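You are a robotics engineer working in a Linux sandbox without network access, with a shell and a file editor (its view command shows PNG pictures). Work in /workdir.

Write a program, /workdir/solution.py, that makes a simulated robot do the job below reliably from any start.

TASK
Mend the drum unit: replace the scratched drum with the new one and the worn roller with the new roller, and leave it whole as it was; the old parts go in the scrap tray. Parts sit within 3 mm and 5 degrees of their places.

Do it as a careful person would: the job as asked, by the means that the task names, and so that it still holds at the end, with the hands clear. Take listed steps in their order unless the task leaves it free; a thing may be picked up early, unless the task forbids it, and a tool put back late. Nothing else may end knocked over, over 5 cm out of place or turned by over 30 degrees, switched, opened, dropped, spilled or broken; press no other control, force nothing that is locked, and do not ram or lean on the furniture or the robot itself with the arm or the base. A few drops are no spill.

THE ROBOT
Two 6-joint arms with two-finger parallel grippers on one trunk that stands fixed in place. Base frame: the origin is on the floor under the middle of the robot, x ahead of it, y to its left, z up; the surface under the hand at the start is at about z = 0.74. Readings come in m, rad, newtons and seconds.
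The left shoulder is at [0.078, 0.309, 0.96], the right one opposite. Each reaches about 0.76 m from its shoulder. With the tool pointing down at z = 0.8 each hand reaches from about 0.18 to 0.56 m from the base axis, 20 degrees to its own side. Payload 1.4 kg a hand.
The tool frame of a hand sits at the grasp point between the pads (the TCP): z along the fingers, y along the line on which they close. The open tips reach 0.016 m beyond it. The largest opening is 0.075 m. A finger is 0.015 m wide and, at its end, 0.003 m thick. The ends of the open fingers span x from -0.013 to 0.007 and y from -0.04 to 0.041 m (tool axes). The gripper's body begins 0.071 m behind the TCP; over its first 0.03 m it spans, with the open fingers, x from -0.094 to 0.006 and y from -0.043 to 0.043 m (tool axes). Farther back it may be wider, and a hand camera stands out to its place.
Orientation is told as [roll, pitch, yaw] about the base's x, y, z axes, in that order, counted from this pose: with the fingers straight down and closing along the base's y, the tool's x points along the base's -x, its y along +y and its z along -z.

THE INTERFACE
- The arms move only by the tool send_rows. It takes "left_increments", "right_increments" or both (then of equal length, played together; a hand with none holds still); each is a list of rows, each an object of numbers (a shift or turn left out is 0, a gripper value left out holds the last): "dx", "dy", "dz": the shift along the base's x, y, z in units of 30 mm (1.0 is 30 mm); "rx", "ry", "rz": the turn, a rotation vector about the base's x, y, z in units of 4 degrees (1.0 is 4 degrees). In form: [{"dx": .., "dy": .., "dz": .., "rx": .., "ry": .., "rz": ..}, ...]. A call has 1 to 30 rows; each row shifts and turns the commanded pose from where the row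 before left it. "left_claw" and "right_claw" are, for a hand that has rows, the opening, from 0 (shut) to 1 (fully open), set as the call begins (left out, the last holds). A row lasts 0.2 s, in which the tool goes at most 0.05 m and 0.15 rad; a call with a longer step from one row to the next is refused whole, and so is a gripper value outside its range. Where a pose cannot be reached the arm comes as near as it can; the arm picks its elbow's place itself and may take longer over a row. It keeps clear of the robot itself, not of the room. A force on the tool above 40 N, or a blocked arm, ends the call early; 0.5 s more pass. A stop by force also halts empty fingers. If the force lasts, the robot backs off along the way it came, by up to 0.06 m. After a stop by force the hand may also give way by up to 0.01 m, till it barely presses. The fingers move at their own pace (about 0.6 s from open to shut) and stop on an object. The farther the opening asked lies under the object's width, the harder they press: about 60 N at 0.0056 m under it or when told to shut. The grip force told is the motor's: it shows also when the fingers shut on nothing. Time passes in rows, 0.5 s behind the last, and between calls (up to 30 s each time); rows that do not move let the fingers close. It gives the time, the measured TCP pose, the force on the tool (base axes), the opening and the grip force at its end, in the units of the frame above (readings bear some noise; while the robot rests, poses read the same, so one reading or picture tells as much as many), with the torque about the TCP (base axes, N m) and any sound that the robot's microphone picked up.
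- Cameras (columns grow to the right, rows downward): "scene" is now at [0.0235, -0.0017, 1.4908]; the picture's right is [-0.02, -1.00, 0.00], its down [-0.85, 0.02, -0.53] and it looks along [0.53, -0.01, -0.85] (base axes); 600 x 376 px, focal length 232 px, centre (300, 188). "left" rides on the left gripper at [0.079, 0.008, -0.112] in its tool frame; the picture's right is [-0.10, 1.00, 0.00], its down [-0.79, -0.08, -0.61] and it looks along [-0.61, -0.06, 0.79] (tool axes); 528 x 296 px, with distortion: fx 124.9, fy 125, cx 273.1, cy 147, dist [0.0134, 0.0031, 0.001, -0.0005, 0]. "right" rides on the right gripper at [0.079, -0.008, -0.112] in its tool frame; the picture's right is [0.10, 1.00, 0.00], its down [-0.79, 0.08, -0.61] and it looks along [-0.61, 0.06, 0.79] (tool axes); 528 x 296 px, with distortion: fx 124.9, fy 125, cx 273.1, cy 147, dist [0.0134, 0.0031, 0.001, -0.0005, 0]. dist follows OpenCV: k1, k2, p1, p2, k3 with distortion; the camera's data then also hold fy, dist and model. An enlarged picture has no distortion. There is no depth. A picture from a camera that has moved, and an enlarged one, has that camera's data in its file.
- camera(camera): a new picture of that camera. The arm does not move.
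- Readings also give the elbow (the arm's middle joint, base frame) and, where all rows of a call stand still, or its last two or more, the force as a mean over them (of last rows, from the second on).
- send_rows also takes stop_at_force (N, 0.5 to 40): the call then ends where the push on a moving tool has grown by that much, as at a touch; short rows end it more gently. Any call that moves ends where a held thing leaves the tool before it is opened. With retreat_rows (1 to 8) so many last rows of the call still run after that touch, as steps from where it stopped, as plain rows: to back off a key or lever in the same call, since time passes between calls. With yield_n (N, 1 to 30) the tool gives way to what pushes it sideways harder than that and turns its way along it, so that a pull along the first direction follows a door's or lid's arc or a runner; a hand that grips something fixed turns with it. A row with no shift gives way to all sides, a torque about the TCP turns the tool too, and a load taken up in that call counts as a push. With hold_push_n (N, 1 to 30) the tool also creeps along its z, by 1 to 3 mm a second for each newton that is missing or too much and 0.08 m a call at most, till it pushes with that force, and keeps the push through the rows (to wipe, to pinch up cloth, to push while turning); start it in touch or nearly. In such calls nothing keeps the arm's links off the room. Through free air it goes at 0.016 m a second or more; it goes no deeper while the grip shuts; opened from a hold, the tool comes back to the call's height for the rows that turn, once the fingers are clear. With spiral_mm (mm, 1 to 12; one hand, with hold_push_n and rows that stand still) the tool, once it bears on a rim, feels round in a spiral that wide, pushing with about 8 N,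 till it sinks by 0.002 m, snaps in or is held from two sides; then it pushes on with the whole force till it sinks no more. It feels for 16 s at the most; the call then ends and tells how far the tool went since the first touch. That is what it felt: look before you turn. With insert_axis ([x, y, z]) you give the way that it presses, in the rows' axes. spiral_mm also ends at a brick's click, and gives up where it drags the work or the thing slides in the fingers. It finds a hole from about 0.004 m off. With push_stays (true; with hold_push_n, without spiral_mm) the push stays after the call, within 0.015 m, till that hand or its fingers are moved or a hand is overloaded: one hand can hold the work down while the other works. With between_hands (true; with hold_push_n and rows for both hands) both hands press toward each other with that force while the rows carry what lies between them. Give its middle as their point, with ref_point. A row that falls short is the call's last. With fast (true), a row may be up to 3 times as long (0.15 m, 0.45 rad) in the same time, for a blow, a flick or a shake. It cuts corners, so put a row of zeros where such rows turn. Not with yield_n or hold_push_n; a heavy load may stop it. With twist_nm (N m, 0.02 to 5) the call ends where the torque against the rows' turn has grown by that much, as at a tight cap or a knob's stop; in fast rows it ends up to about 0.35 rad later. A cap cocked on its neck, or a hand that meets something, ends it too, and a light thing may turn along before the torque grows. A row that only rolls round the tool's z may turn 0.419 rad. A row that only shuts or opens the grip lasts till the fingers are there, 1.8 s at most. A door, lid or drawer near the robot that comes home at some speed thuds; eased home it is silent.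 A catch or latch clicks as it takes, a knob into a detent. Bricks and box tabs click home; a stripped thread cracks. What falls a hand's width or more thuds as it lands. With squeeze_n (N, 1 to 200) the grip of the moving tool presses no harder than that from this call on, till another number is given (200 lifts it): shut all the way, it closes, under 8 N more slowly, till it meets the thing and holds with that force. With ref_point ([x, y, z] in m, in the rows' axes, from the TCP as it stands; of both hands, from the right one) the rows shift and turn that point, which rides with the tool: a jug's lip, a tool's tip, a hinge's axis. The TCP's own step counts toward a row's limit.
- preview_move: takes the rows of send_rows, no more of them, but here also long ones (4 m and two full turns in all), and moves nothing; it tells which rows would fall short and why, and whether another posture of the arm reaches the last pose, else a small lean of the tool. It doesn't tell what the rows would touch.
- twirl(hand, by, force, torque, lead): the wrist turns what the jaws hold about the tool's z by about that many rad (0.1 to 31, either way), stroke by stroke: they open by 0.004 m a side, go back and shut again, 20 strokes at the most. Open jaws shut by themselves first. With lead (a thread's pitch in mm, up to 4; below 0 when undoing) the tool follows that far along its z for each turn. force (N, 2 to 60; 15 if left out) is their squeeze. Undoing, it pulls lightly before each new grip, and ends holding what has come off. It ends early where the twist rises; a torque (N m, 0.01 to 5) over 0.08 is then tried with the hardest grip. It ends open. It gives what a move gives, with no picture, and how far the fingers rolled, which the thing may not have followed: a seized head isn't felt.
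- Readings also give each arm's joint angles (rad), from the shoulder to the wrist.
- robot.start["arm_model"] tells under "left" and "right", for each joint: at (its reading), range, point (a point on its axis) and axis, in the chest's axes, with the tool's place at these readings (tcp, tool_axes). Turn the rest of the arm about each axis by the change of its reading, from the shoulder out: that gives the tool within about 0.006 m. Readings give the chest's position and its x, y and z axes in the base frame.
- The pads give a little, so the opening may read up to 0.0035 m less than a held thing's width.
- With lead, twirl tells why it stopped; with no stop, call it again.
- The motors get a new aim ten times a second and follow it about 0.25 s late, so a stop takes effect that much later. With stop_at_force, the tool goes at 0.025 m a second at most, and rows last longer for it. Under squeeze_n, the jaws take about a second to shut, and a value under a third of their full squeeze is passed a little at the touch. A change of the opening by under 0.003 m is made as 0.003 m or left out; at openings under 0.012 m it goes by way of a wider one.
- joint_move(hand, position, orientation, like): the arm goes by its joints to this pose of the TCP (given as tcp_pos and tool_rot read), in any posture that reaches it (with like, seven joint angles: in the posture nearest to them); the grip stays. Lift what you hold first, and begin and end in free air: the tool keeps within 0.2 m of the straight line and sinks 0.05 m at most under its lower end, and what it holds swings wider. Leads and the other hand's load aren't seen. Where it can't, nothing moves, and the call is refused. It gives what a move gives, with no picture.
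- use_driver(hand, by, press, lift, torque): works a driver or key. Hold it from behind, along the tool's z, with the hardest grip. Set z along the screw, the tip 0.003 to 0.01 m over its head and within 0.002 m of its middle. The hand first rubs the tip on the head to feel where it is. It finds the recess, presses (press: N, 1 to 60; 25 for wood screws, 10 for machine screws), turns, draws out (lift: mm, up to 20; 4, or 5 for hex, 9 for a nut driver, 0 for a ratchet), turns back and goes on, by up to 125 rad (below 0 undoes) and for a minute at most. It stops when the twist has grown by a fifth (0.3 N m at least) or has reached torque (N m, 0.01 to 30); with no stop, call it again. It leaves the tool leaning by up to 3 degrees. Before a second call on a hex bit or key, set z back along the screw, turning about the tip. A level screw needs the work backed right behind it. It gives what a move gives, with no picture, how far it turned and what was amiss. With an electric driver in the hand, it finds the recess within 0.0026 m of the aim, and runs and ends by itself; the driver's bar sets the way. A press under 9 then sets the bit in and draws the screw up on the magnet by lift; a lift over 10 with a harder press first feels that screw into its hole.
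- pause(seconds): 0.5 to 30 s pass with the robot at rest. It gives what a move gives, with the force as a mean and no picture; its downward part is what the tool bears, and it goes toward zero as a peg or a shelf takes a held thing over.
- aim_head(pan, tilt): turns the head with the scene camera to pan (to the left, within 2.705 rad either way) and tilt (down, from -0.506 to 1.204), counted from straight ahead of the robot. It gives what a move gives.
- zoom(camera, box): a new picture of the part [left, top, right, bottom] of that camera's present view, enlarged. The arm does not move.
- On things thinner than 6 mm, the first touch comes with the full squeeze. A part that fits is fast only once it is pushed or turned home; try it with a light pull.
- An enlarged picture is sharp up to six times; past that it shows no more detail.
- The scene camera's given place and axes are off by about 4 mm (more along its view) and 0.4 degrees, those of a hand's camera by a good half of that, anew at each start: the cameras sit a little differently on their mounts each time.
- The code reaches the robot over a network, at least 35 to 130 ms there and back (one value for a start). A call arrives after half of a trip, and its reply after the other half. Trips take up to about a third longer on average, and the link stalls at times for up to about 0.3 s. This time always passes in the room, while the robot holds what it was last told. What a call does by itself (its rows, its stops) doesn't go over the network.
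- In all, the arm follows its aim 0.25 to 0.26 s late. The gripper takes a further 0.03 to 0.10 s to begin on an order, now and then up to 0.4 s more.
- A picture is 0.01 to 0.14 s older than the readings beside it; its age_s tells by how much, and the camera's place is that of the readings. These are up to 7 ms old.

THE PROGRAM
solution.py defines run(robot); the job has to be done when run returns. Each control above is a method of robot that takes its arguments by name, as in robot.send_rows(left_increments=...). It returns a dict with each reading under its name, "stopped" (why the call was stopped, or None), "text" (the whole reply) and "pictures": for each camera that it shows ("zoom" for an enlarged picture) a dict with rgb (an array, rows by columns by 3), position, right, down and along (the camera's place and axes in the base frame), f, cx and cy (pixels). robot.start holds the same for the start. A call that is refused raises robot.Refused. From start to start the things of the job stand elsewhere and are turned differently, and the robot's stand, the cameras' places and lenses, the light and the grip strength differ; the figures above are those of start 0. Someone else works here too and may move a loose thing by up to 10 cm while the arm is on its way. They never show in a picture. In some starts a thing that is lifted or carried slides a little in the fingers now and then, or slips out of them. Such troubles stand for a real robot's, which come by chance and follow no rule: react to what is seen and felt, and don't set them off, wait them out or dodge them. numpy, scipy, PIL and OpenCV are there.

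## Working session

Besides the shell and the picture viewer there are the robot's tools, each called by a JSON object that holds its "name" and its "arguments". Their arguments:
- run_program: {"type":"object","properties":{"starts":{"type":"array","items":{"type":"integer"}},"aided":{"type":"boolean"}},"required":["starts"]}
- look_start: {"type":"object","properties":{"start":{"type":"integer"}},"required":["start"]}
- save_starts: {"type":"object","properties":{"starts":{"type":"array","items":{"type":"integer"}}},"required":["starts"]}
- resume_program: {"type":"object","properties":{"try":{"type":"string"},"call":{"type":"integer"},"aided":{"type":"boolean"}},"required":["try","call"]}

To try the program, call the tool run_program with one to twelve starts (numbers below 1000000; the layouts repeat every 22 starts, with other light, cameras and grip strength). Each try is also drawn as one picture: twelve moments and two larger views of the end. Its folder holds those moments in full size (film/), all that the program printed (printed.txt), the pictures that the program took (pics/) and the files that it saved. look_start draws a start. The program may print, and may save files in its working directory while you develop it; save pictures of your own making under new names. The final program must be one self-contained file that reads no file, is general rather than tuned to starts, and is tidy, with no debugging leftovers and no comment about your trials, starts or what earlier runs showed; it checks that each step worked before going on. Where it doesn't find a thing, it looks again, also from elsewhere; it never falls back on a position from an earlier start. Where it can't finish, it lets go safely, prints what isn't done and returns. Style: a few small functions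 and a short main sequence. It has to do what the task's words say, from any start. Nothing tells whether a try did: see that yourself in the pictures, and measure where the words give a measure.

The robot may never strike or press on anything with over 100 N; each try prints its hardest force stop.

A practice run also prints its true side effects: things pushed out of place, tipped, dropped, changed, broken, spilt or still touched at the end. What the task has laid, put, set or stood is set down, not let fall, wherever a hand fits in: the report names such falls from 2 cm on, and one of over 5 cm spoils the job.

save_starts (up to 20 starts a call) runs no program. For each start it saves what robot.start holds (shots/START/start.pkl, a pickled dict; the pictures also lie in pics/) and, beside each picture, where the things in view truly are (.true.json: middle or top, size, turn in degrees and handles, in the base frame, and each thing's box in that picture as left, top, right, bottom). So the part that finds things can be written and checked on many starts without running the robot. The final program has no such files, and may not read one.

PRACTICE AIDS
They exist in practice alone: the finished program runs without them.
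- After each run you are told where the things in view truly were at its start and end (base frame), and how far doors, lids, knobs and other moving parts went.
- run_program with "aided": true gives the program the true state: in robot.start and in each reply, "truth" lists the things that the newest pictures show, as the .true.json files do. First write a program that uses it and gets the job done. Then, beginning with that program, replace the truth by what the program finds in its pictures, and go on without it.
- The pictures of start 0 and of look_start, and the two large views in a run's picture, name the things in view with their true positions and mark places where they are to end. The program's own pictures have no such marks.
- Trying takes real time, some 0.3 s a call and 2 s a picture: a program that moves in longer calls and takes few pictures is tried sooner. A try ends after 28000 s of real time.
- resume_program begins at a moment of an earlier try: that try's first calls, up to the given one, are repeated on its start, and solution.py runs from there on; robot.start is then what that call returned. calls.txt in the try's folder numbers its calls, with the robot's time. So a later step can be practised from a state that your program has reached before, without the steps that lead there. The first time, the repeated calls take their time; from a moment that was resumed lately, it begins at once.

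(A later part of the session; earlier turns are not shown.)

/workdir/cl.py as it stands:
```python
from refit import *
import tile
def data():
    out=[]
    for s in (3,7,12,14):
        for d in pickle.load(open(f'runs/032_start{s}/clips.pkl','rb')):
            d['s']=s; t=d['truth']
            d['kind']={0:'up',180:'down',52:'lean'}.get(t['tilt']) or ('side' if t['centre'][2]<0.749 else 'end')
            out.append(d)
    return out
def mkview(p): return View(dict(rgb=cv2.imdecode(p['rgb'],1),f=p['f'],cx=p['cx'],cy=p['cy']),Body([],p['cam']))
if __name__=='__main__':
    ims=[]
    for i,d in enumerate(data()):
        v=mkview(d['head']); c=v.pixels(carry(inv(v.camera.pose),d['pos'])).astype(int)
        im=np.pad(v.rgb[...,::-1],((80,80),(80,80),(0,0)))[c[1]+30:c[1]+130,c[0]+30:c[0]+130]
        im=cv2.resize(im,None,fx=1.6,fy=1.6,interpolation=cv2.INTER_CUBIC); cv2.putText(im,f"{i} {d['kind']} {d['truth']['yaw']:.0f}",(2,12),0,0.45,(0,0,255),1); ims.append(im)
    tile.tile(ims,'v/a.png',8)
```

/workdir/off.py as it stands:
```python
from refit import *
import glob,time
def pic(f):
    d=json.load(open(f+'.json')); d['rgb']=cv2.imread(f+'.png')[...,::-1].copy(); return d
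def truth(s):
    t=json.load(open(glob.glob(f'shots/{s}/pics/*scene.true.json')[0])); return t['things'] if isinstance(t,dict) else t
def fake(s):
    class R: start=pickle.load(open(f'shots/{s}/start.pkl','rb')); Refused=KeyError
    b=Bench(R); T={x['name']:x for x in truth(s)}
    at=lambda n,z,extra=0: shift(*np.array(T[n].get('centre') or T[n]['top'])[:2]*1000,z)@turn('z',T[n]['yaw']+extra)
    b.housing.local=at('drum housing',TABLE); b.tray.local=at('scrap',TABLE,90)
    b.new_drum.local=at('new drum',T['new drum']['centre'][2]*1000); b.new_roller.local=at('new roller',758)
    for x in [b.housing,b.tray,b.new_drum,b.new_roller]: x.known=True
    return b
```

```bash
cd /workdir && cat src/g_job.py src/z_main.py; cat dev.py; cat build.py lg.sh
```

```text
# ---------------------------------------------------------------- moves

CRUISE = TABLE + 92
GENTLE, FIRM = 22, 200


def carrier(bench, part):
    return next((arm for arm in bench.arms if arm.load is part), None)


def fly(arm, target, gap=None):
    """Go up, over everything on the table and down to a pose, with whatever the hand carries."""
    load = np.vstack([(0, 0, 16), PALM_SKIN, *([carry(arm.load.local, arm.load.skin)] if arm.load else [])])
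    rise, drop = (max(CRUISE - carry(frame, load)[:, 2].min(), 0) for frame in (arm.pose, target))
    if rise > 3:
        arm.step([0, 0, rise])
    arm.travel(shift(z=drop) @ target, load, gap=gap)
    if norm(arm.way(shift(z=drop) @ target)[:3]) > 30:
        raise Trouble('the arm was held up')
    arm.settle(target, 4)


def withdraw(arm):
    """Take an arm straight up and out of the head's view."""
    arm.ease()
    if norm(arm.way(arm.home)[:3]) > 30:
        arm.step([0, 0, max(CRUISE + 30 - arm.pose[2, 3], 1)], pace=12)
        arm.travel(arm.home)


def look_round(bench, thing):
    """Look for a thing with the hands' cameras: where it should be, then to either side. Tells if it was found."""
    x, y = thing.pose[:2, 3]
    for aside in (0, 150, -150):
        arm, frame = vantage(bench, np.clip(x, 280, 640), np.clip(y + aside, -400, 500))
        fly(arm, frame, 75)
        if bench.housing.known:
            bench.look(arm, bench.housing)
        found = bench.search(thing, arm)
        withdraw(arm)
        if found:
            bench.watch(thing)
            return True
    return False


def find(bench, thing):
    """Find a thing where it was last seen or else anywhere."""
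    if not (thing.known and bench.watch(thing) or bench.search(thing) or look_round(bench, thing)):
        raise Missing(f'the {thing.name} is not to be seen')


def locate(bench, part):
    """Find a part where it was left, in its seat or anywhere; one that has strayed is also seen from close by."""
    if not (bench.lies(part) or bench.seated(part)):
        part.lose()
        if not bench.search(part) | look_round(bench, part):
            raise Missing(f'the {part.name} is not to be seen')


def close_in(bench, arm, thing, local, gap, rise=14):
    """Bring the hand to a pose that is given in a thing's frame, looking on the way."""
    fly(arm, shift(z=HOVER) @ thing.pose @ local, gap)
    if not bench.look(arm, thing):
        raise Trouble(f'the {thing.name} is not where it was')
    for _ in range(4):
        arm.settle(shift(z=rise) @ thing.pose @ local, 1.5)
        if not bench.look(arm, thing, (thing.pose @ local @ shift(z=16))[:3, 3]):
            raise Trouble(f'the {thing.name} is lost from sight')
        error = arm.way(shift(z=rise) @ thing.pose @ local)
        if norm(error[:2]) < 3 and norm(error[3:]) < 0.03:
            break
    arm.settle(shift(z=4) @ thing.pose @ local, pace=8)
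    arm.go(thing.pose @ local, pace=3)


def hold_down(bench, arm, hold):
    close_in(bench, arm, bench.housing, hold, 0, rise=35)
    arm.snapped = False
    arm.press(HOLD_FORCE)
    if arm.force() < HOLD_FORCE - 8:
        raise Trouble('the finger found no hold on the housing')


def grasp(arm, part, width):
    """Close the fingers on a part, higher up if they meet what it sits on. A gentle grip lets a push fit slide out."""
    for _ in range(3):
        arm.grip(0, squeeze_n=FIRM if part.round else GENTLE)
        excess = arm.gap + 1 - width
        if abs(excess) < 2.5:
            return
        arm.grip(width + 12)
        if excess < 0:
            break
        arm.step([0, 0, 3], after=[STILL])
    raise Trouble(f'the grip missed the {part.name}')


def take(bench, arm, part, grip):
    """Grip a part and lift it clear."""
    close_in(bench, arm, part, grip.frame, grip.width + 12)
    grasp(arm, part, grip.width)
    parent, local = part.parent, part.local
    lift = part.entry + 14 if parent else 20
    part.attach(arm.hand)
    arm.load, part.fast, part.askew = part, False, False
    arm.step([0, 0, lift], pace=3, after=[STILL] * 2)
    if arm.force() < -7:
        arm.step([0, 0, -lift], pace=3)
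        release(arm)
        part.parent, part.local = parent, local
        raise Trouble(f'the {part.name} is stuck')
    if not part.round:
        arm.grip(0, squeeze_n=FIRM)


def pick_up(bench, part, places):
    """Take a part so that it can go to one of the places; the other hand holds the housing against a pull."""
    options = plans(bench, part, places)
    snapped = options and part.parent is bench.housing and not part.round
    plan, hold = plan_with_hold(bench, part, options) if snapped else (next(iter(options), None), None)
    if plan is None:
        return False
    arm, grip, stance = plan
    bench.tried[kind(arm, grip)] += 0.5
    part.local = part.local @ inv(part.pose) @ stance
    if hold:
        hold_down(bench, *hold)
    take(bench, arm, part, grip)
    if hold:
        withdraw(hold[0])
    return True


def release(arm):
    arm.load.attach(None)
    arm.load = None
    arm.grip(arm.gap + 11)
    arm.step([0, 0, 35], pace=8)


def set_down(bench, arm, part, place, ground=None):
    """Lower a part till it rests on the table, or on another ground, and let go."""
    fly(arm, shift(z=45) @ place @ inv(part.local))
    if ground:
        local = inv(ground.pose) @ place
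        if not bench.look(arm, ground):
            raise Trouble(f'the {ground.name} is not where it was')
        place = ground.pose @ local
        arm.settle(shift(z=45) @ place @ inv(part.local), 3)
    else:
        bench.inspect(arm)
    arm.settle(shift(z=6) @ place @ inv(part.local), 2, pace=10)
    arm.press(0)
    arm.ease()
    release(arm)
    if not part.round:
        rest = max(part.rests, key=lambda rest: rest[2, :3] @ place[2, :3])
        place = shift(z=TABLE) @ turn('z', heading(place @ inv(rest))) @ rest
    part.local = pose((*part.pose[:2, 3], place[2, 3]), place[:3, :3])


def lay_in_tray(bench, arm, part, place):
    set_down(bench, arm, part, place, bench.tray)


def line_up(bench, arm, part, seat, rise):
    """Hold a part over its seat, correcting till the camera sees it there."""
    focus = seat @ shift(-122 * part.round)
    for _ in range(6):
        arm.settle(shift(z=rise) @ bench.housing.pose @ seat @ inv(part.local))
        detail = None if part is bench.guard else (shift(z=rise - 8) @ bench.housing.pose @ focus)[:3, 3]
        if not bench.look(arm, bench.housing, detail):
            raise Trouble('the housing is lost from sight')
        if (bench.misfit(part, shift(z=rise) @ seat) < (0.8, 1.5 if part.round else 0.8, 2.5)).all():
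            return


def sink(bench, arm, part, seat, rise):
    """Lower a part into the housing; if it does not follow, lift it out again. Tells if it followed."""
    arm.go(shift(z=rise) @ bench.housing.pose @ seat @ inv(part.local), pace=3)
    bench.look(arm, bench.housing)
    followed = bench.misfit(part, shift(z=rise) @ seat)[2] < 7.8
    if not followed:
        arm.step([0, 0, part.entry + 10 - rise], pace=4)
        bench.look(arm, bench.housing)
    return followed


def insert(bench, arm, part, place):
    """Put a part into the housing, push it home if it snaps, and let go."""
    seat = inv(bench.housing.pose) @ place
    fly(arm, shift(z=part.entry + 25) @ place @ inv(part.local))
    if not bench.look(arm, bench.housing):
        raise Trouble('the housing is not where it was')
    for _ in range(3):
        line_up(bench, arm, part, seat, part.entry + 5)
        arm.snapped, grip = False, inv(part.local)
        if all(sink(bench, arm, part, seat, rise) for rise in ((part.entry - 14, 0) if part.round else (0,))):
            break
    else:
        raise Trouble(f'the {part.name} catches on the housing')
    if not part.round:
        arm.press(PUSH_FORCE)
        arm.ease(0.65)
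    release(arm)
    part.parent, part.local = bench.housing, seat
    for force in (PUSH_FORCE + 2, PUSH_FORCE + 7):
        if not (part.round or arm.snapped):
            close_in(bench, arm, part, shift(z=part.sites[0].depth + 7.4) @ grip, 0)
            arm.press(force)
            arm.ease()
    part.fast = arm.snapped


# ---------------------------------------------------------------- the job

def is_parked(bench, part):
    return part.parent is None and part.height() < 3 and part.gap_to([bench.housing, bench.tray]) > 8


def is_scrapped(bench, part):
    return (abs(carry(inv(bench.tray.pose), part.corners)) < (152, 57, 52)).all()


def is_mounted(bench, part):
    return part.parent is bench.housing and (part.round or part.fast)


Goal = namedtuple('Goal', 'words places leave reached')
PARK = Goal('set aside', parking_places, set_down, is_parked)
SCRAP = Goal('in the scrap tray', tray_places, lay_in_tray, is_scrapped)
MOUNT = Goal('fitted', seat_places, insert, is_mounted)


def advance(bench, part, goal):
    """Take a part to its goal or, if no hand can do that in one go, to a place on the table that is a step nearer."""
    bench.map_ground()
    places, leave = goal.places(bench, part), goal.leave
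    for _ in range(4):
        if carrier(bench, part) or pick_up(bench, part, places):
            arm = carrier(bench, part)
            _, stance = best_place(bench, arm, part, Grip(inv(part.local), arm.gap - 2), places, play=-1)
            if stance is not None:
                return leave(bench, arm, part, stance)
        places, leave = stopovers(bench, part, places), set_down
    raise Missing(f'no way to move the {part.name} is found')


def take_stock(bench, part, goal):
    """See where a part and the things that it goes between are now; a dropped part may hide the housing."""
    if not (bench.watch(bench.housing) or part.known):
        locate(bench, part)
    for thing in (bench.housing, bench.tray) if goal is SCRAP else (bench.housing,):
        find(bench, thing)
    if not carrier(bench, part):
        locate(bench, part)


def bring(bench, part, goal):
    """Work on a part till it is seen at its goal."""
    bench.tried.clear()
    misses = 0
    for attempts_left in range(14, -1, -1):
        try:
            for arm in sorted(bench.arms, key=lambda arm: arm.touch is not None):
                withdraw(arm)
            take_stock(bench, part, goal)
            if not carrier(bench, part) and goal.reached(bench, part):
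                return True
            if attempts_left:
                advance(bench, part, goal)
        except (Trouble, bench.robot.Refused) as trouble:
            print(f'{part.name}: {trouble}')
            misses += isinstance(trouble, Missing)
            if misses == 3:
                break
    return False


def survey(bench):
    """Move the arms out of the view, find the things and set up the hands' cameras."""
    for arm in bench.arms:
        arm.travel(arm.home, gap=75)
    bench.robot.aim_head(pan=0.05, tilt=1.05)
    bench.scene = Body([], camera_pose(bench.robot.camera(camera='scene')['pictures']['scene']))
    find(bench, bench.housing)
    bench.scene_doubt = np.zeros(6)
    for thing in (bench.tray, bench.new_drum, bench.new_roller):
        find(bench, thing)
    for arm in bench.arms:
        for y in (60, 160, 260):
            arm.travel(shift(270, bench.housing.pose[1, 3] + y * arm.side, CRUISE + 25) @ DOWN)
            if bench.align_camera(arm):
                break
        withdraw(arm)
    bench.map_ground()


def job_steps(bench):
    """Each part with its goal, in order; the last steps look over what still shows of the work."""
    fasteners, old_parts = (*bench.clips, bench.guard), (bench.old_drum, bench.worn_roller)
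    stages = ((fasteners[::-1], PARK), (old_parts, SCRAP), ((bench.new_roller, bench.new_drum, *fasteners), MOUNT),
              (old_parts, SCRAP), (bench.clips, MOUNT))
    return [(part, goal) for parts, goal in stages for part in parts]


def let_go(bench):
    """Set down what a hand still holds and take both hands away."""
    for arm in bench.arms:
        if arm.load:
            bring(bench, arm.load, PARK)
    for arm in sorted(bench.arms, key=lambda arm: arm.touch is not None):
        withdraw(arm)


def run(robot):
    bench = Bench(robot)
    steps = job_steps(bench)
    undone = list(steps)
    try:
        survey(bench)
        for part, goal in steps:
            if bring(bench, part, goal):
                undone.remove((part, goal))
            elif goal is not SCRAP or part.parent is bench.housing:
                break
            let_go(bench)
    except (Trouble, robot.Refused) as trouble:
        print(trouble)
    let_go(bench)
    for part, goal in dict.fromkeys(undone):
        print(f'Not done: the {part.name} is not {goal.words}.')
    if not undone:
        print('The drum unit is mended.')

import pickle, time, traceback, sys
np.set_printoptions(precision=1,suppress=True,linewidth=200)
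_log=open('log.txt','w')
def log(*a):
    _log.write(' '.join(str(x) for x in a)+'\n'); _log.flush()
def show(d): return np.r_[d[:3],np.degrees(d[3:])].round(1)
def xyz(T): return np.r_[T[:3,3],Rotation.from_matrix(T[:3,:3]).as_euler('xyz',degrees=True)].round(1)
class Spy:
    n=0; truth=None; last=None
    def __init__(s,r): s.r=r; s.start=r.start; s.Refused=r.Refused
    def __getattr__(s,name):
        f=getattr(s.r,name)
        def call(**kw):
            r=f(**kw); Spy.n+=1
            if r.get('truth'): Spy.truth=r['truth']
            if name=='send_rows':
                for h in('left','right'):
                    if h+'_increments' not in kw: continue
                    extra=[l[:200] for l in r['text'].split('\n') if not l.startswith(('left_','right_','chest','head','clock','left joints','right joints'))]
                    log(f'    #{Spy.n}',h[0],'t',r['clock'],'p',(np.array(r[h+'_tcp_pos'])*1000).round(1),np.degrees(r[h+'_tool_rot']).round(1),'F',np.array(r[h+'_wrist_force']),'g',round(r[h+'_finger_gap']*1000,1),round(r[h+'_finger_force']),extra or '')
            return r
        return call
def tr(*names):
    if Spy.truth is None: return
    t=Spy.truth['things'] if isinstance(Spy.truth,dict) else Spy.truth
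    log('   truth',[(x['name'],x['centre'],x['yaw'],x['tilt']) for x in t if any(n in x['name'] for n in names) and 'centre' in x])
def draw(view,subjects,others,scale=1,gamma=0.6,dots=True):
    im=cv2.resize((255*(view.rgb/255.)**gamma).astype(np.uint8),None,fx=scale,fy=scale,interpolation=cv2.INTER_CUBIC)
    P,N,C,_=outline(view,subjects,others)
    if dots and len(P):
        sc=view.focal/np.median(P[:,2]); o,st=find_edges(view,view.pixels(P),N,C,max(3,round(1.5*sc)))
        for q,a,b in zip(view.pixels(P),o,st): cv2.circle(im,tuple(((q+0.5)*scale*16-8).astype(int)),int(8*scale**.7),(255,0,255) if b<=3 else (0,255,255) if abs(a)<max(1.5,0.7*sc) else (255,255,0) if a>0 else (0,0,255),-1,cv2.LINE_8,4)
    return im[...,::-1].copy()
def _name(b): return getattr(b,'name','hand' if b.solids is PALM else 'cam' if not b.solids else 'tip')
def _err(b):
    if Spy.truth is None: return
    t=Spy.truth['things'] if isinstance(Spy.truth,dict) else Spy.truth
    c=[x for x in t if _name(b) in x['name'] and 'centre' in x]
    if not c: return
    C=np.vstack([s.corners for s in b.solids]); m=carry(b.pose,(C.min(0)+C.max(0))/2); x=min(c,key=lambda x:norm(np.array(x['centre'])*1000-m))
    return np.r_[m-np.array(x['centre'])*1000,(heading(b.pose)-x['yaw']+45)%90-45]
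_fit=fit; _k=[0]
def fit(views,subjects,others,doubts,reaches=REACHES):
    _k[0]+=1; before={b:b.local for b in doubts}; guess=sys._getframe(1).f_code.co_name=='sight'
    if guess: return _fit(views,subjects,others,doubts,reaches)
    small=[{k:v for k,v in vars(w).items() if k not in('image','edges')} for w in views]
    if not guess: pickle.dump((small,subjects,others,doubts,reaches),open(f'f{_k[0]:03}.pkl','wb'))
    M=_fit(views,subjects,others,doubts,reaches)
    sh=lambda b:{'housing':'H','scratched drum':'od','new drum':'nd','worn roller':'wr','new roller':'nr','scrap tray':'tray','guard':'G','clip':'c'}.get(_name(b),_name(b))
    fm=lambda a:'['+' '.join(f'{x+0:g}' for x in np.round(a,1)+0.)+']'
    log(f'  f{_k[0]:03} #{Spy.n} v{len(views)}',' '.join(f'{sh(s)}{M[s]*100:.0f}' for s in subjects),'|',' '.join(f'{sh(b)}{fm(xyz(inv(before[b])@b.local))}' for b in doubts if np.any(doubts[b])),'| at',fm(xyz(subjects[0].pose)[[0,1,2,5]]),*[f'{sh(b)}-true{fm(e)}' for b in subjects if b in doubts for e in [_err(b)] if e is not None])
    ims=[draw(v,subjects,others) for v in views]; ims=[np.pad(i,((0,max(j.shape[0] for j in ims)-i.shape[0]),(0,0),(0,0))) for i in ims]; cv2.imwrite(f'f{_k[0]:03}.jpg',np.hstack(ims),[cv2.IMWRITE_JPEG_QUALITY,92])
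    return M
class _P(pickle.Pickler):
    pass
def _dump(obj,f):
    small,subjects,others,doubts,reaches=obj; ids={}; out=[]
    def b(x):
        if x is None: return None
        if id(x) not in ids:
            ids[id(x)]=len(out); out.append(None)
            out[ids[id(x)]]=dict(name=_name(x),solids=[(s.corners,s.colour) for s in x.solids],local=x.local,parent=b(x.parent))
        return ids[id(x)]
    _pd(dict(views=[{**v,'camera':b(v['camera']),'rgb':cv2.imencode('.png',v['rgb'])[1]} for v in small],subjects=[b(x) for x in subjects],others=[b(x) for x in others],doubts={b(k):v for k,v in doubts.items()},reaches=reaches,bodies=out),f)
_pd=pickle.dump
class pickle: dump=staticmethod(_dump)
def _wrap(name,after=None):
    f=globals()[name]
    def g(*a,**k):
        log(name,*[getattr(x,'name') for x in a if hasattr(x,'name')],f'#{Spy.n}')
        r=f(*a,**k)
        if after: after(r,*a)
        return r
    globals()[name]=g
for _n in('bring','hold_down','set_down','insert','line_up','release','sink','look_round','stopovers'): _wrap(_n)
PARK=PARK._replace(leave=set_down)
_wrap('take',lambda r,bench,arm,part,grip:log('   grip',xyz(grip.frame@DOWN),grip.width))
_misfit=Bench.misfit
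def misfit(bench,part,seat):
    r=_misfit(bench,part,seat); log('   misfit',r,xyz(inv(seat)@inv(bench.housing.pose)@part.pose)); return r
Bench.misfit=misfit
_print=print
def print(*a): log('PRINT',*a); _print(*a)
_overview=Bench.overview
def _o(self,arm=None):
    view=_overview(self,arm); cv2.imwrite(f'over_{Spy.n}.jpg',view.rgb[...,::-1]); return view
Bench.overview=_o
_spots=Bench.spots
def _g(self,thing,arm):
    g=_spots(self,thing,arm); log('  search',thing.name,arm and arm.name,f'#{Spy.n}',np.round(g).astype(int).tolist()); tr(thing.name); return g
Bench.spots=_g
_best=Bench.best_sighting; _j=[0]
def _b(self,thing,arm,spot,heights):
    t=time.time(); s,view=_best(self,thing,arm,spot,heights); _j[0]+=1; before=thing.local; thing.local=s.pose; g=self.group(thing)
    log(f'   s{_j[0]:03}',thing.name,np.round(spot),'ev %.0f m %.2f'%s[:2],'askew'*bool(s.askew),xyz(s.pose),'h %.0f'%thing.height(),'err',_err(thing),'%.0fs'%(time.time()-t))
    cv2.imwrite(f's{_j[0]:03}.jpg',draw(view,g,self.others(g))); thing.local=before
    if self.grounds and len(heights):
        with open(f's{_j[0]:03}.pkl','wb') as f: _dump(([{k:v for k,v in vars(view).items() if k not in('image','edges')}],[thing],self.others([thing]),{self.scene:spot},heights),f)
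    return s,view
Bench.best_sighting=_b
_run=run
def run(robot):
    try: _run(Spy(robot))
    except Exception:
        log(traceback.format_exc()); _print(traceback.format_exc()[-200:])
import sys,pickle
# usage: build.py [final] | build.py dev exp.py
import glob,os
mods=sorted(glob.glob('src/[a-y]_*.py'))
src=''.join(open(f).read() for f in mods)
if sys.argv[1]=='final':
    src+=open('src/z_main.py').read()
else:
    arm={s:pickle.load(open(f'shots/{s}/start.pkl','rb'))['arm_model'] for s in [0]}
    if os.path.exists('src/z_main.py'): src+=open('src/z_main.py').read()
    src+='\nARM=%r\n'%arm[0]+open('dev.py').read()+''.join(open(f).read() for f in sys.argv[2:])
open('solution.py','w').write(src)
#!/bin/bash
# usage: lg.sh run [from-pattern] 
f=$(ls -d runs/$1*/ | head -1)log.txt
grep -v '^    #' $f | grep -v guess | sed 's/  */ /g; s/-0\. /0 /g; s/\. / /g' | cut -c1-210
```

```bash
cd /workdir && export OMP_NUM_THREADS=1 OPENBLAS_NUM_THREADS=1; cat cl4.py; time (python3 cl4.py 0 & python3 cl4.py 1; wait) | sort -n
```

```text
from cl import *
from off import fake
import time,sys
names={'housing':'housing','scrap tray':'tray','guard':'guard','scratched drum':'old_drum','worn roller':'worn_roller','new drum':'new_drum','new roller':'new_roller'}
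K=['up','side','lean','end','down']; rng=np.random.default_rng(0)
for i,d in enumerate(data()):
    if i%2!=int(sys.argv[1]): continue
    b=fake(0); v=mkview(d['head']); b.scene=v.camera; b.view=lambda *a:v; b.arms=[]
    for n,p in d['things']: t=getattr(b,names[n]); t.parent=None; t.local=p
    for c in b.clips: c.known=False; c.parent=None
    c=b.clips[0]; t=time.time(); spot=(*(d['pos'][:2]+rng.normal(0,5,2)),0)
    S=[b.sight(v,c,*g) for g in b.guesses(c,spot,range(4,70,12) if len(sys.argv)>2 else ())]
    kind=lambda s:K[int(np.argmax([max(r[2,:3]@s.pose[2,:3],r[2,:3]@(s.pose@turn('z',180))[2,:3]) for r in c.rests]))]
    s=max(S,key=lambda s:s.weight); o=max((x for x in S if kind(x)!=d['kind']),key=lambda s:s.weight); r=max((x for x in S if kind(x)==d['kind']),key=lambda s:s.weight)
    print(i,d['kind'],'BAD' if kind(s)!=d['kind'] else '','askew'*s.askew,'h%.0f'%c.height(s.pose),'right %.0f m%.2f | %s %.0f m%.2f'%(r.weight,r.match,kind(o),o.weight,o.match),'%.0fs'%(time.time()-t))
0 side   h0 right 35 m0.89 | up 22 m0.75 3s
1 up   h0 right 26 m0.83 | side 18 m0.65 3s
2 lean   h0 right 29 m0.87 | end 15 m0.60 3s
3 side   h0 right 32 m0.85 | up 23 m0.71 3s
4 side   h0 right 31 m0.77 | up 21 m0.72 3s
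5 lean   h0 right 22 m0.74 | down 19 m0.58 3s
6 side   h0 right 25 m0.76 | up 14 m0.65 3s
7 down   h0 right 32 m0.83 | side 20 m0.62 3s
8 side   h0 right 28 m0.82 | end 25 m0.79 3s
9 side   h0 right 31 m0.75 | up 24 m0.76 3s
10 side   h0 right 29 m0.85 | lean 16 m0.73 3s
11 end   h0 right 28 m0.71 | up 21 m0.70 3s
12 side   h0 right 28 m0.76 | up 17 m0.67 3s
13 end   h0 right 29 m0.79 | side 23 m0.73 3s
14 lean   h0 right 23 m0.72 | up 12 m0.52 3s
15 end   h0 right 34 m0.87 | side 15 m0.57 3s
16 lean   h0 right 30 m0.88 | up 19 m0.72 3s
17 side   h0 right 32 m0.83 | up 28 m0.81 3s
18 side   h0 right 23 m0.70 | lean 15 m0.58 3s
19 end   h0 right 25 m0.74 | up 24 m0.77 4s
20 side   h0 right 35 m0.85 | up 26 m0.82 4s
21 end   h0 right 31 m0.83 | up 16 m0.63 4s
22 side   h0 right 29 m0.84 | end 27 m0.78 3s
23 down   h0 right 23 m0.46 | lean 19 m0.64 4s
24 side   h0 right 29 m0.79 | up 19 m0.69 4s
25 down   h0 right 27 m0.76 | side 21 m0.75 3s
26 side   h0 right 32 m0.89 | up 20 m0.65 4s
27 side   h0 right 25 m0.78 | up 16 m0.64 4s
28 end   h0 right 31 m0.82 | up 15 m0.66 4s
29 end   h0 right 23 m0.73 | down 13 m0.59 4s
30 side   h0 right 30 m0.82 | up 23 m0.81 4s
31 lean   h0 right 25 m0.76 | side 18 m0.64 4s
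32 up   h0 right 25 m0.84 | side 18 m0.63 4s
33 end   h0 right 27 m0.81 | up 19 m0.71 4s
34 down   h0 right 24 m0.76 | up 14 m0.61 4s
35 down   h0 right 30 m0.79 | lean 16 m0.53 4s
36 end   h0 right 29 m0.82 | lean 15 m0.54 3s
37 side   h0 right 27 m0.77 | up 21 m0.70 4s
38 up   h0 right 27 m0.81 | side 21 m0.70 4s
39 side   h0 right 27 m0.76 | up 20 m0.72 3s
40 side   h0 right 28 m0.85 | up 22 m0.78 3s
41 side   h0 right 29 m0.79 | up 26 m0.84 4s
42 side   h0 right 35 m0.85 | up 19 m0.67 4s
43 side   h0 right 27 m0.78 | up 22 m0.75 3s
44 side   h0 right 29 m0.83 | up 21 m0.76 3s
45 side   h0 right 25 m0.77 | lean 14 m0.54 3s
46 side   h0 right 30 m0.86 | up 22 m0.77 3s
real	1m19.916s
user	2m36.627s
sys	0m0.426s
```

```bash
cd /workdir && python3 build.py dev && cat exp_v.py && cat off.py
```

```text
def _run(robot):
    bench=Bench(robot); survey(bench); v=bench.grounds[0].view
    T=[bench.housing,bench.tray,bench.new_drum,bench.new_roller]
    _pd(dict(poses=[t.pose for t in T],view=dict(rgb=cv2.imencode('.png',v.rgb)[1],f=v.focal,cx=v.centre[0]+.5,cy=v.centre[1]+.5,cam=v.camera.pose)),open('state.pkl','wb'))
    log('ERR',[_err(t) for t in T])
from refit import *
import glob,time
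def pic(f):
    d=json.load(open(f+'.json')); d['rgb']=cv2.imread(f+'.png')[...,::-1].copy(); return d
def truth(s):
    t=json.load(open(glob.glob(f'shots/{s}/pics/*scene.true.json')[0])); return t['things'] if isinstance(t,dict) else t
def fake(s):
    class R: start=pickle.load(open(f'shots/{s}/start.pkl','rb')); Refused=KeyError
    b=Bench(R); T={x['name']:x for x in truth(s)}
    at=lambda n,z,extra=0: shift(*np.array(T[n].get('centre') or T[n]['top'])[:2]*1000,z)@turn('z',T[n]['yaw']+extra)
    b.housing.local=at('drum housing',TABLE); b.tray.local=at('scrap',TABLE,90)
    b.new_drum.local=at('new drum',T['new drum']['centre'][2]*1000); b.new_roller.local=at('new roller',758)
    for x in [b.housing,b.tray,b.new_drum,b.new_roller]: x.known=True
    return b
```

{"name": "run_program", "arguments": {"starts": [16], "aided": true}}

```text
start 16: the program ran to its end; ended at 649 s after 528 calls; force stops 0; side effects: none; picture: runs/035_start16/film.png
truly, at the start (base frame, m): drum housing middle [0.507, 0.077, 0.77], turned -72.0 degrees; new roller middle [0.594, 0.276, 0.758], turned -15.0 degrees; new drum middle [0.606, 0.32, 0.764], turned -15.0 degrees; drum guard middle [0.503, 0.075, 0.796], turned -72.0 degrees; bearing clip middle [0.449, 0.193, 0.802], turned -72.0 degrees; bearing clip middle [0.529, -0.051, 0.802], turned -72.0 degrees; scratched drum middle [0.489, 0.071, 0.784], turned -72.0 degrees; scrap top [0.605, -0.163, 0.744], turned -90.0 degrees; memory carton middle [0.325, 0.29, 0.748], turned -98.0 degrees; memory card middle [0.485, 0.462, 0.761], turned -90.0 degrees; memory card middle [0.52, 0.462, 0.761], turned -90.0 degrees; push pin middle [0.562, 0.481, 0.766], turned 90.0 degrees; push pin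 middle [0.562, 0.519, 0.766], turned 90.0 degrees; push pin middle [0.562, 0.443, 0.766], turned 90.0 degrees; push pin middle [0.562, 0.405, 0.766], turned 90.0 degrees; cooler holder middle [0.58, 0.462, 0.749], turned -90.0 degrees
truly, at the end (base frame, m): drum housing middle [0.506, 0.081, 0.77], turned -71.0 degrees; new roller middle [0.488, 0.075, 0.766], turned -71.0 degrees; new drum middle [0.489, 0.074, 0.784], turned -71.0 degrees; drum guard middle [0.502, 0.08, 0.796], turned -71.0 degrees; bearing clip middle [0.448, 0.196, 0.802], turned -72.0 degrees; bearing clip middle [0.529, -0.046, 0.802], turned -71.0 degrees; scratched drum middle [0.609, -0.183, 0.756], turned 180.0 degrees; worn roller middle [0.611, -0.134, 0.75], turned 180.0 degrees; scrap top [0.605, -0.163, 0.744], turned -90.0 degrees; memory carton middle [0.325, 0.29, 0.748], turned -98.0 degrees; memory card middle [0.485, 0.462, 0.761], turned -90.0 degrees; memory card middle [0.52, 0.462, 0.761], turned -90.0 degrees; push pin middle [0.562, 0.405, 0.766], turned 90.0 degrees; push pin middle [0.562, 0.443, 0.766], turned 90.0 degrees; push pin middle [0.562, 0.481, 0.766], turned 90.0 degrees; push pin middle [0.562, 0.519, 0.766], turned 90.0 degrees
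The drum unit is mended.
```

{"name": "run_program", "arguments": {"starts": [17,18,19,20,21,10,11,13], "aided": true}}

```text
start 17: the program ran to its end; ended at 820 s after 640 calls; force stops 0; side effects: none; picture: runs/036_start17/film.png
truly, at the start (base frame, m): drum housing middle [0.386, -0.01, 0.77], turned -140.0 degrees; new roller middle [0.533, 0.162, 0.758], turned 12.0 degrees; new drum middle [0.524, 0.206, 0.764], turned 12.0 degrees; drum guard middle [0.383, -0.007, 0.796], turned -140.0 degrees; bearing clip middle [0.471, 0.087, 0.802], turned -140.0 degrees; bearing clip middle [0.276, -0.078, 0.802], turned -140.0 degrees; scratched drum middle [0.374, 0.004, 0.784], turned -140.0 degrees; scrap top [0.555, -0.263, 0.744], turned -90.0 degrees; memory carton middle [0.275, 0.19, 0.748], turned -98.0 degrees; roller rest middle [0.528, 0.187, 0.752], turned 12.0 degrees; push pin middle [0.512, 0.305, 0.766], turned 90.0 degrees; scrap tray middle [0.555, -0.263, 0.756], turned -90.0 degrees; memory card middle [0.435, 0.362, 0.761], turned -90.0 degrees; memory card middle [0.47, 0.362, 0.761], turned -90.0 degrees; push pin middle [0.512, 0.343, 0.766], turned 90.0 degrees; push pin middle [0.512, 0.381, 0.766], turned 90.0 degrees
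truly, at the end (base frame, m): drum housing middle [0.399, 0.006, 0.77], turned -139.0 degrees; new roller middle [0.386, 0.02, 0.766], turned 41.0 degrees; new drum middle [0.387, 0.02, 0.784], turned 41.0 degrees; drum guard middle [0.396, 0.009, 0.796], turned -139.0 degrees; bearing clip middle [0.482, 0.104, 0.802], turned -139.0 degrees; bearing clip middle [0.29, -0.065, 0.802], turned -138.0 degrees; scratched drum middle [0.558, -0.284, 0.756], turned -179.0 degrees; worn roller middle [0.553, -0.235, 0.75], turned -179.0 degrees; scrap top [0.554, -0.265, 0.744], turned -89.0 degrees; memory card middle [0.435, 0.362, 0.761], turned -90.0 degrees; memory card middle [0.47, 0.362, 0.761], turned -90.0 degrees; memory carton middle [0.275, 0.19, 0.748], turned -98.0 degrees; push pin middle [0.512, 0.419, 0.766], turned 90.0 degrees; push pin middle [0.512, 0.381, 0.766], turned 90.0 degrees; push pin middle [0.512, 0.343, 0.766], turned 90.0 degrees; push pin middle [0.512, 0.305, 0.766], turned 90.0 degrees
guard: the finger found no hold on the housing
The drum unit is mended.

start 18: the program ran to its end; ended at 1216 s after 746 calls; force stops 0; side effects: none; picture: runs/036_start18/film.png
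truly, at the start (base frame, m): drum housing middle [0.398, 0.004, 0.77], turned -55.0 degrees; new roller middle [0.49, 0.182, 0.758], turned -1.0 degrees; new drum middle [0.492, 0.227, 0.764], turned -1.0 degrees; drum guard middle [0.394, 0.001, 0.796], turned -55.0 degrees; bearing clip middle [0.308, 0.097, 0.802], turned -55.0 degrees; bearing clip middle [0.456, -0.111, 0.802], turned -55.0 degrees; scratched drum middle [0.382, -0.007, 0.784], turned -55.0 degrees; scrap top [0.555, -0.213, 0.744], turned -90.0 degrees; memory carton middle [0.275, 0.24, 0.748], turned -98.0 degrees; roller rest middle [0.491, 0.207, 0.752], turned -1.0 degrees; scrap tray middle [0.555, -0.213, 0.756], turned -90.0 degrees; push pin middle [0.512, 0.355, 0.766], turned 90.0 degrees; memory card middle [0.435, 0.412, 0.761], turned -90.0 degrees; memory card middle [0.47, 0.412, 0.761], turned -90.0 degrees; push pin middle [0.512, 0.393, 0.766], turned 90.0 degrees; push pin middle [0.512, 0.431, 0.766], turned 90.0 degrees
truly, at the end (base frame, m): drum housing middle [0.412, -0.015, 0.77], turned -57.0 degrees; new roller middle [0.396, -0.026, 0.766], turned -57.0 degrees; new drum middle [0.395, -0.025, 0.784], turned -57.0 degrees; drum guard middle [0.408, -0.018, 0.796], turned -58.0 degrees; bearing clip middle [0.327, 0.082, 0.802], turned -59.0 degrees; bearing clip middle [0.464, -0.134, 0.802], turned -56.0 degrees; scratched drum middle [0.559, -0.239, 0.756], turned 180.0 degrees; worn roller middle [0.553, -0.19, 0.75], turned 180.0 degrees; scrap top [0.555, -0.21, 0.744], turned -90.0 degrees; memory card middle [0.435, 0.412, 0.761], turned -90.0 degrees; memory carton middle [0.275, 0.24, 0.748], turned -98.0 degrees; memory card middle [0.47, 0.412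, 0.761], turned -90.0 degrees; push pin middle [0.512, 0.393, 0.766], turned 90.0 degrees; push pin middle [0.512, 0.431, 0.766], turned 90.0 degrees; push pin middle [0.512, 0.355, 0.766], turned 90.0 degrees; push pin middle [0.512, 0.469, 0.766], turned 90.0 degrees
guard: the guard is not where it was
The drum unit is mended.

start 19: the program ran to its end; ended at 845 s after 627 calls; force stops 0; side effects: none; picture: runs/036_start19/film.png
truly, at the start (base frame, m): drum housing middle [0.412, 0.025, 0.77], turned -131.0 degrees; new roller middle [0.506, 0.22, 0.758], turned 4.0 degrees; new drum middle [0.503, 0.265, 0.764], turned 4.0 degrees; drum guard middle [0.409, 0.028, 0.796], turned -131.0 degrees; bearing clip middle [0.482, 0.134, 0.802], turned -131.0 degrees; bearing clip middle [0.314, -0.059, 0.802], turned -131.0 degrees; scratched drum middle [0.398, 0.037, 0.784], turned -131.0 degrees; scrap top [0.555, -0.213, 0.744], turned -90.0 degrees; memory carton middle [0.275, 0.24, 0.748], turned -98.0 degrees; roller rest middle [0.504, 0.245, 0.752], turned 4.0 degrees; push pin middle [0.512, 0.355, 0.766], turned 90.0 degrees; memory card middle [0.435, 0.412, 0.761], turned -90.0 degrees; memory card middle [0.47, 0.412, 0.761], turned -90.0 degrees; push pin middle [0.512, 0.393, 0.766], turned 90.0 degrees; push pin middle [0.512, 0.431, 0.766], turned 90.0 degrees; cooler holder middle [0.53, 0.412, 0.749], turned -90.0 degrees
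truly, at the end (base frame, m): drum housing middle [0.411, 0.027, 0.77], turned -131.0 degrees; new roller middle [0.397, 0.04, 0.766], turned 49.0 degrees; new drum middle [0.397, 0.04, 0.784], turned 49.0 degrees; drum guard middle [0.408, 0.03, 0.796], turned -131.0 degrees; bearing clip middle [0.481, 0.136, 0.802], turned -132.0 degrees; bearing clip middle [0.313, -0.057, 0.802], turned -130.0 degrees; scratched drum middle [0.558, -0.234, 0.756], turned 180.0 degrees; worn roller middle [0.555, -0.184, 0.75], turned -180.0 degrees; scrap top [0.555, -0.213, 0.744], turned -90.0 degrees; memory card middle [0.435, 0.412, 0.761], turned -90.0 degrees; memory carton middle [0.275, 0.24, 0.748], turned -98.0 degrees; memory card middle [0.47, 0.412, 0.761], turned -90.0 degrees; push pin middle [0.512, 0.431, 0.766], turned 90.0 degrees; push pin middle [0.512, 0.393, 0.766], turned 90.0 degrees; push pin middle [0.512, 0.469, 0.766], turned 90.0 degrees; push pin middle [0.512, 0.355, 0.766], turned 90.0 degrees
new roller: the new roller slipped out
new roller: the new roller slipped out
The drum unit is mended.

start 20: the program ran to its end; ended at 947 s after 739 calls; force stops 0; side effects: none; picture: runs/036_start20/film.png
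truly, at the start (base frame, m): drum housing middle [0.457, 0.068, 0.77], turned -82.0 degrees; new roller middle [0.577, 0.287, 0.758], turned 1.0 degrees; new drum middle [0.577, 0.332, 0.764], turned 1.0 degrees; drum guard middle [0.452, 0.068, 0.796], turned -82.0 degrees; bearing clip middle [0.42, 0.192, 0.802], turned -82.0 degrees; bearing clip middle [0.455, -0.061, 0.802], turned -82.0 degrees; scratched drum middle [0.438, 0.066, 0.784], turned -82.0 degrees; scrap top [0.555, -0.163, 0.744], turned -90.0 degrees; memory card middle [0.435, 0.462, 0.761], turned -90.0 degrees; memory carton middle [0.275, 0.29, 0.748], turned -98.0 degrees; memory card middle [0.47, 0.462, 0.761], turned -90.0 degrees; push pin middle [0.512, 0.481, 0.766], turned 90.0 degrees; push pin middle [0.512, 0.519, 0.766], turned 90.0 degrees; scrap tray middle [0.555, -0.163, 0.756], turned -90.0 degrees; push pin middle [0.512, 0.443, 0.766], turned 90.0 degrees; push pin middle [0.512, 0.405, 0.766], turned 90.0 degrees
truly, at the end (base frame, m): drum housing middle [0.457, 0.071, 0.77], turned -82.0 degrees; new roller middle [0.439, 0.067, 0.766], turned -81.0 degrees; new drum middle [0.439, 0.068, 0.784], turned -82.0 degrees; drum guard middle [0.453, 0.07, 0.796], turned -82.0 degrees; bearing clip middle [0.42, 0.194, 0.802], turned -82.0 degrees; bearing clip middle [0.457, -0.059, 0.802], turned -82.0 degrees; scratched drum middle [0.558, -0.178, 0.756], turned 180.0 degrees; worn roller middle [0.556, -0.133, 0.75], turned -180.0 degrees; scrap top [0.555, -0.163, 0.744], turned -90.0 degrees; memory carton middle [0.275, 0.29, 0.748], turned -98.0 degrees; memory card middle [0.435, 0.462, 0.761], turned -90.0 degrees; memory card middle [0.47, 0.462, 0.761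], turned -90.0 degrees; push pin middle [0.512, 0.405, 0.766], turned 90.0 degrees; push pin middle [0.512, 0.443, 0.766], turned 90.0 degrees; push pin middle [0.512, 0.481, 0.766], turned 90.0 degrees; push pin middle [0.512, 0.519, 0.766], turned 90.0 degrees
worn roller: the worn roller slipped out
The drum unit is mended.

start 21: the program ran to its end; ended at 913 s after 521 calls; force stops 0; side effects: none; picture: runs/036_start21/film.png
truly, at the start (base frame, m): drum housing middle [0.488, 0.016, 0.77], turned -63.0 degrees; new roller middle [0.518, 0.232, 0.758], turned -4.0 degrees; new drum middle [0.521, 0.277, 0.764], turned -4.0 degrees; drum guard middle [0.484, 0.014, 0.796], turned -63.0 degrees; bearing clip middle [0.414, 0.122, 0.802], turned -63.0 degrees; bearing clip middle [0.528, -0.107, 0.802], turned -63.0 degrees; scratched drum middle [0.471, 0.008, 0.784], turned -63.0 degrees; scrap top [0.555, -0.213, 0.744], turned -90.0 degrees; memory carton middle [0.275, 0.24, 0.748], turned -98.0 degrees; roller rest middle [0.52, 0.257, 0.752], turned -4.0 degrees; push pin middle [0.512, 0.355, 0.766], turned 90.0 degrees; memory card middle [0.435, 0.412, 0.761], turned -90.0 degrees; memory card middle [0.47, 0.412, 0.761], turned -90.0 degrees; push pin middle [0.512, 0.393, 0.766], turned 90.0 degrees; scrap tray middle [0.555, -0.213, 0.756], turned -90.0 degrees; push pin middle [0.512, 0.431, 0.766], turned 90.0 degrees
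truly, at the end (base frame, m): drum housing middle [0.469, 0.007, 0.77], turned -68.0 degrees; new roller middle [0.451, 0.0, 0.766], turned -68.0 degrees; new drum middle [0.521, 0.277, 0.764], turned -4.0 degrees; drum guard middle [0.316, -0.055, 0.761], turned -94.0 degrees; bearing clip middle [0.314, 0.348, 0.752], turned -63.0 degrees; bearing clip middle [0.436, -0.096, 0.752], turned -63.0 degrees; scratched drum middle [0.559, -0.228, 0.756], turned -180.0 degrees; worn roller middle [0.556, -0.185, 0.75], turned 180.0 degrees; scrap top [0.555, -0.213, 0.744], turned -90.0 degrees; memory card middle [0.435, 0.412, 0.761], turned -90.0 degrees; memory carton middle [0.275, 0.24, 0.748], turned -98.0 degrees; memory card middle [0.47, 0.412, 0.761], turned -90.0 degrees; push pin middle [0.512, 0.393, 0.766], turned 90.0 degrees; push pin middle [0.512, 0.431, 0.766], turned 90.0 degrees; push pin middle [0.512, 0.355, 0.766], turned 90.0 degrees; push pin middle [0.512, 0.469, 0.766], turned 90.0 degrees
new roller: the new roller is not where it was
new roller: the new roller is not where it was
new roller: the new roller is not where it was
new roller: the new roller is not where it was
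new roller: the new roller is not where it was
new roller: the new roller is lost from sight
new roller: the grip missed the new roller
new roller: no way to move the new roller is found
new roller: no way to move the new roller is found
new roller: no way to move the new roller is found
Not done: the new roller is not fitted.
Not done: the new drum is not fitted.
Not done: the clip is not fitted.
Not done: the clip is not fitted.
Not done: the guard is not fitted.
Not done: the scratched drum is not in the scrap tray.
Not done: the worn roller is not in the scrap tray.

start 10: the program ran to its end; ended at 729 s after 536 calls; force stops 0; side effects: none; picture: runs/036_start10/film.png
truly, at the start (base frame, m): drum housing middle [0.472, 0.045, 0.77], turned -40.0 degrees; new roller middle [0.546, 0.241, 0.758], turned -5.0 degrees; new drum middle [0.55, 0.286, 0.764], turned -5.0 degrees; drum guard middle [0.469, 0.041, 0.796], turned -40.0 degrees; bearing clip middle [0.362, 0.113, 0.802], turned -40.0 degrees; bearing clip middle [0.557, -0.053, 0.802], turned -40.0 degrees; scratched drum middle [0.46, 0.03, 0.784], turned -40.0 degrees; scrap top [0.536, -0.173, 0.744], turned 79.0 degrees; memory carton middle [0.275, 0.24, 0.748], turned -98.0 degrees; scrap tray middle [0.536, -0.173, 0.756], turned 79.0 degrees; push pin middle [0.512, 0.355, 0.766], turned 90.0 degrees; roller rest middle [0.549, 0.266, 0.752], turned -5.0 degrees; memory card middle [0.435, 0.412, 0.761], turned -90.0 degrees; memory card middle [0.47, 0.412, 0.761], turned -90.0 degrees; push pin middle [0.512, 0.393, 0.766], turned 90.0 degrees; push pin middle [0.512, 0.431, 0.766], turned 90.0 degrees
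truly, at the end (base frame, m): drum housing middle [0.472, 0.043, 0.77], turned -40.0 degrees; new roller middle [0.46, 0.027, 0.766], turned -40.0 degrees; new drum middle [0.461, 0.028, 0.784], turned -40.0 degrees; drum guard middle [0.469, 0.039, 0.796], turned -40.0 degrees; bearing clip middle [0.362, 0.11, 0.802], turned -41.0 degrees; bearing clip middle [0.558, -0.054, 0.802], turned -39.0 degrees; scratched drum middle [0.543, -0.147, 0.756], turned -11.0 degrees; worn roller middle [0.531, -0.191, 0.75], turned -11.0 degrees; scrap top [0.537, -0.173, 0.744], turned 79.0 degrees; memory card middle [0.435, 0.412, 0.761], turned -90.0 degrees; memory carton middle [0.275, 0.24, 0.748], turned -98.0 degrees; memory card middle [0.47, 0.412, 0.761], turned -90.0 degrees; push pin middle [0.512, 0.431, 0.766], turned 90.0 degrees; push pin middle [0.512, 0.393, 0.766], turned 90.0 degrees; push pin middle [0.512, 0.469, 0.766], turned 90.0 degrees; push pin middle [0.512, 0.355, 0.766], turned 90.0 degrees
The drum unit is mended.

start 11: the program ran to its end; ended at 684 s after 572 calls; force stops 0; side effects: none; picture: runs/036_start11/film.png
truly, at the start (base frame, m): drum housing middle [0.397, 0.139, 0.77], turned -141.0 degrees; new roller middle [0.503, 0.297, 0.758], turned 5.0 degrees; new drum middle [0.499, 0.342, 0.764], turned 5.0 degrees; drum guard middle [0.394, 0.142, 0.796], turned -141.0 degrees; bearing clip middle [0.485, 0.233, 0.802], turned -141.0 degrees; bearing clip middle [0.285, 0.073, 0.802], turned -141.0 degrees; scratched drum middle [0.385, 0.153, 0.784], turned -141.0 degrees; scrap top [0.555, -0.113, 0.744], turned -90.0 degrees; memory carton middle [0.275, 0.34, 0.748], turned -98.0 degrees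; roller rest middle [0.501, 0.322, 0.752], turned 5.0 degrees; push pin middle [0.512, 0.455, 0.766], turned 90.0 degrees; memory card middle [0.435, 0.512, 0.761], turned -90.0 degrees; push pin middle [0.512, 0.493, 0.766], turned 90.0 degrees; memory card middle [0.47, 0.512, 0.761], turned -90.0 degrees; push pin middle [0.512, 0.531, 0.766], turned 90.0 degrees; scrap tray middle [0.555, -0.113, 0.756], turned -90.0 degrees
truly, at the end (base frame, m): drum housing middle [0.404, 0.158, 0.77], turned -138.0 degrees; new roller middle [0.391, 0.172, 0.766], turned 42.0 degrees; new drum middle [0.391, 0.172, 0.784], turned 42.0 degrees; drum guard middle [0.401, 0.161, 0.796], turned -138.0 degrees; bearing clip middle [0.486, 0.257, 0.802], turned -138.0 degrees; bearing clip middle [0.296, 0.086, 0.802], turned -140.0 degrees; scratched drum middle [0.558, -0.138, 0.756], turned 180.0 degrees; worn roller middle [0.556, -0.093, 0.75], turned -180.0 degrees; scrap top [0.555, -0.112, 0.744], turned -90.0 degrees; memory carton middle [0.275, 0.34, 0.748], turned -98.0 degrees; memory card middle [0.435, 0.512, 0.761], turned -90.0 degrees; memory card middle [0.47, 0.512, 0.761], turned -90.0 degrees; push pin middle [0.512, 0.455, 0.766], turned 90.0 degrees; push pin middle [0.512, 0.493, 0.766], turned 90.0 degrees; push pin middle [0.512, 0.531, 0.766], turned 90.0 degrees; roller rest middle [0.501, 0.326, 0.752], turned 4.0 degrees
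clip: the arm was held up
clip: the arm was held up
clip: the arm was held up
clip: the arm was held up
The drum unit is mended.

start 13: the program ran to its end; ended at 989 s after 688 calls; force stops 1, the hardest at 45 N; side effects: none; picture: runs/036_start13/film.png
truly, at the start (base frame, m): drum housing middle [0.415, 0.021, 0.77], turned -117.0 degrees; new roller middle [0.48, 0.238, 0.758], turned 4.0 degrees; new drum middle [0.546, 0.017, 0.752], turned -88.0 degrees; drum guard middle [0.411, 0.023, 0.796], turned -117.0 degrees; bearing clip middle [0.455, 0.144, 0.802], turned -117.0 degrees; bearing clip middle [0.34, -0.084, 0.802], turned -117.0 degrees; scratched drum middle [0.398, 0.03, 0.784], turned -117.0 degrees; scrap top [0.555, -0.213, 0.744], turned -90.0 degrees; memory carton middle [0.275, 0.24, 0.748], turned -98.0 degrees; roller rest middle [0.478, 0.263, 0.752], turned 4.0 degrees; push pin middle [0.512, 0.355, 0.766], turned 90.0 degrees; memory card middle [0.435, 0.412, 0.761], turned -90.0 degrees; push pin middle [0.512, 0.393, 0.766], turned 90.0 degrees; memory card middle [0.47, 0.412, 0.761], turned -90.0 degrees; push pin middle [0.512, 0.431, 0.766], turned 90.0 degrees; scrap tray middle [0.555, -0.213, 0.756], turned -90.0 degrees
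truly, at the end (base frame, m): drum housing middle [0.418, 0.023, 0.77], turned -116.0 degrees; new roller middle [0.402, 0.032, 0.766], turned -116.0 degrees; new drum middle [0.402, 0.032, 0.784], turned -116.0 degrees; drum guard middle [0.414, 0.025, 0.796], turned -116.0 degrees; bearing clip middle [0.458, 0.146, 0.802], turned -117.0 degrees; bearing clip middle [0.345, -0.083, 0.802], turned -116.0 degrees; scratched drum middle [0.559, -0.234, 0.756], turned 180.0 degrees; worn roller middle [0.556, -0.182, 0.75], turned -180.0 degrees; scrap top [0.555, -0.213, 0.744], turned -90.0 degrees; memory card middle [0.435, 0.412, 0.761], turned -90.0 degrees; memory carton middle [0.275, 0.24, 0.748], turned -98.0 degrees; memory card middle [0.47, 0.412, 0.761], turned -90.0 degrees; push pin middle [0.512, 0.431, 0.766], turned 90.0 degrees; push pin middle [0.512, 0.393, 0.766], turned 90.0 degrees; push pin middle [0.512, 0.469, 0.766], turned 90.0 degrees; push pin middle [0.512, 0.355, 0.766], turned 90.0 degrees
The drum unit is mended.
```

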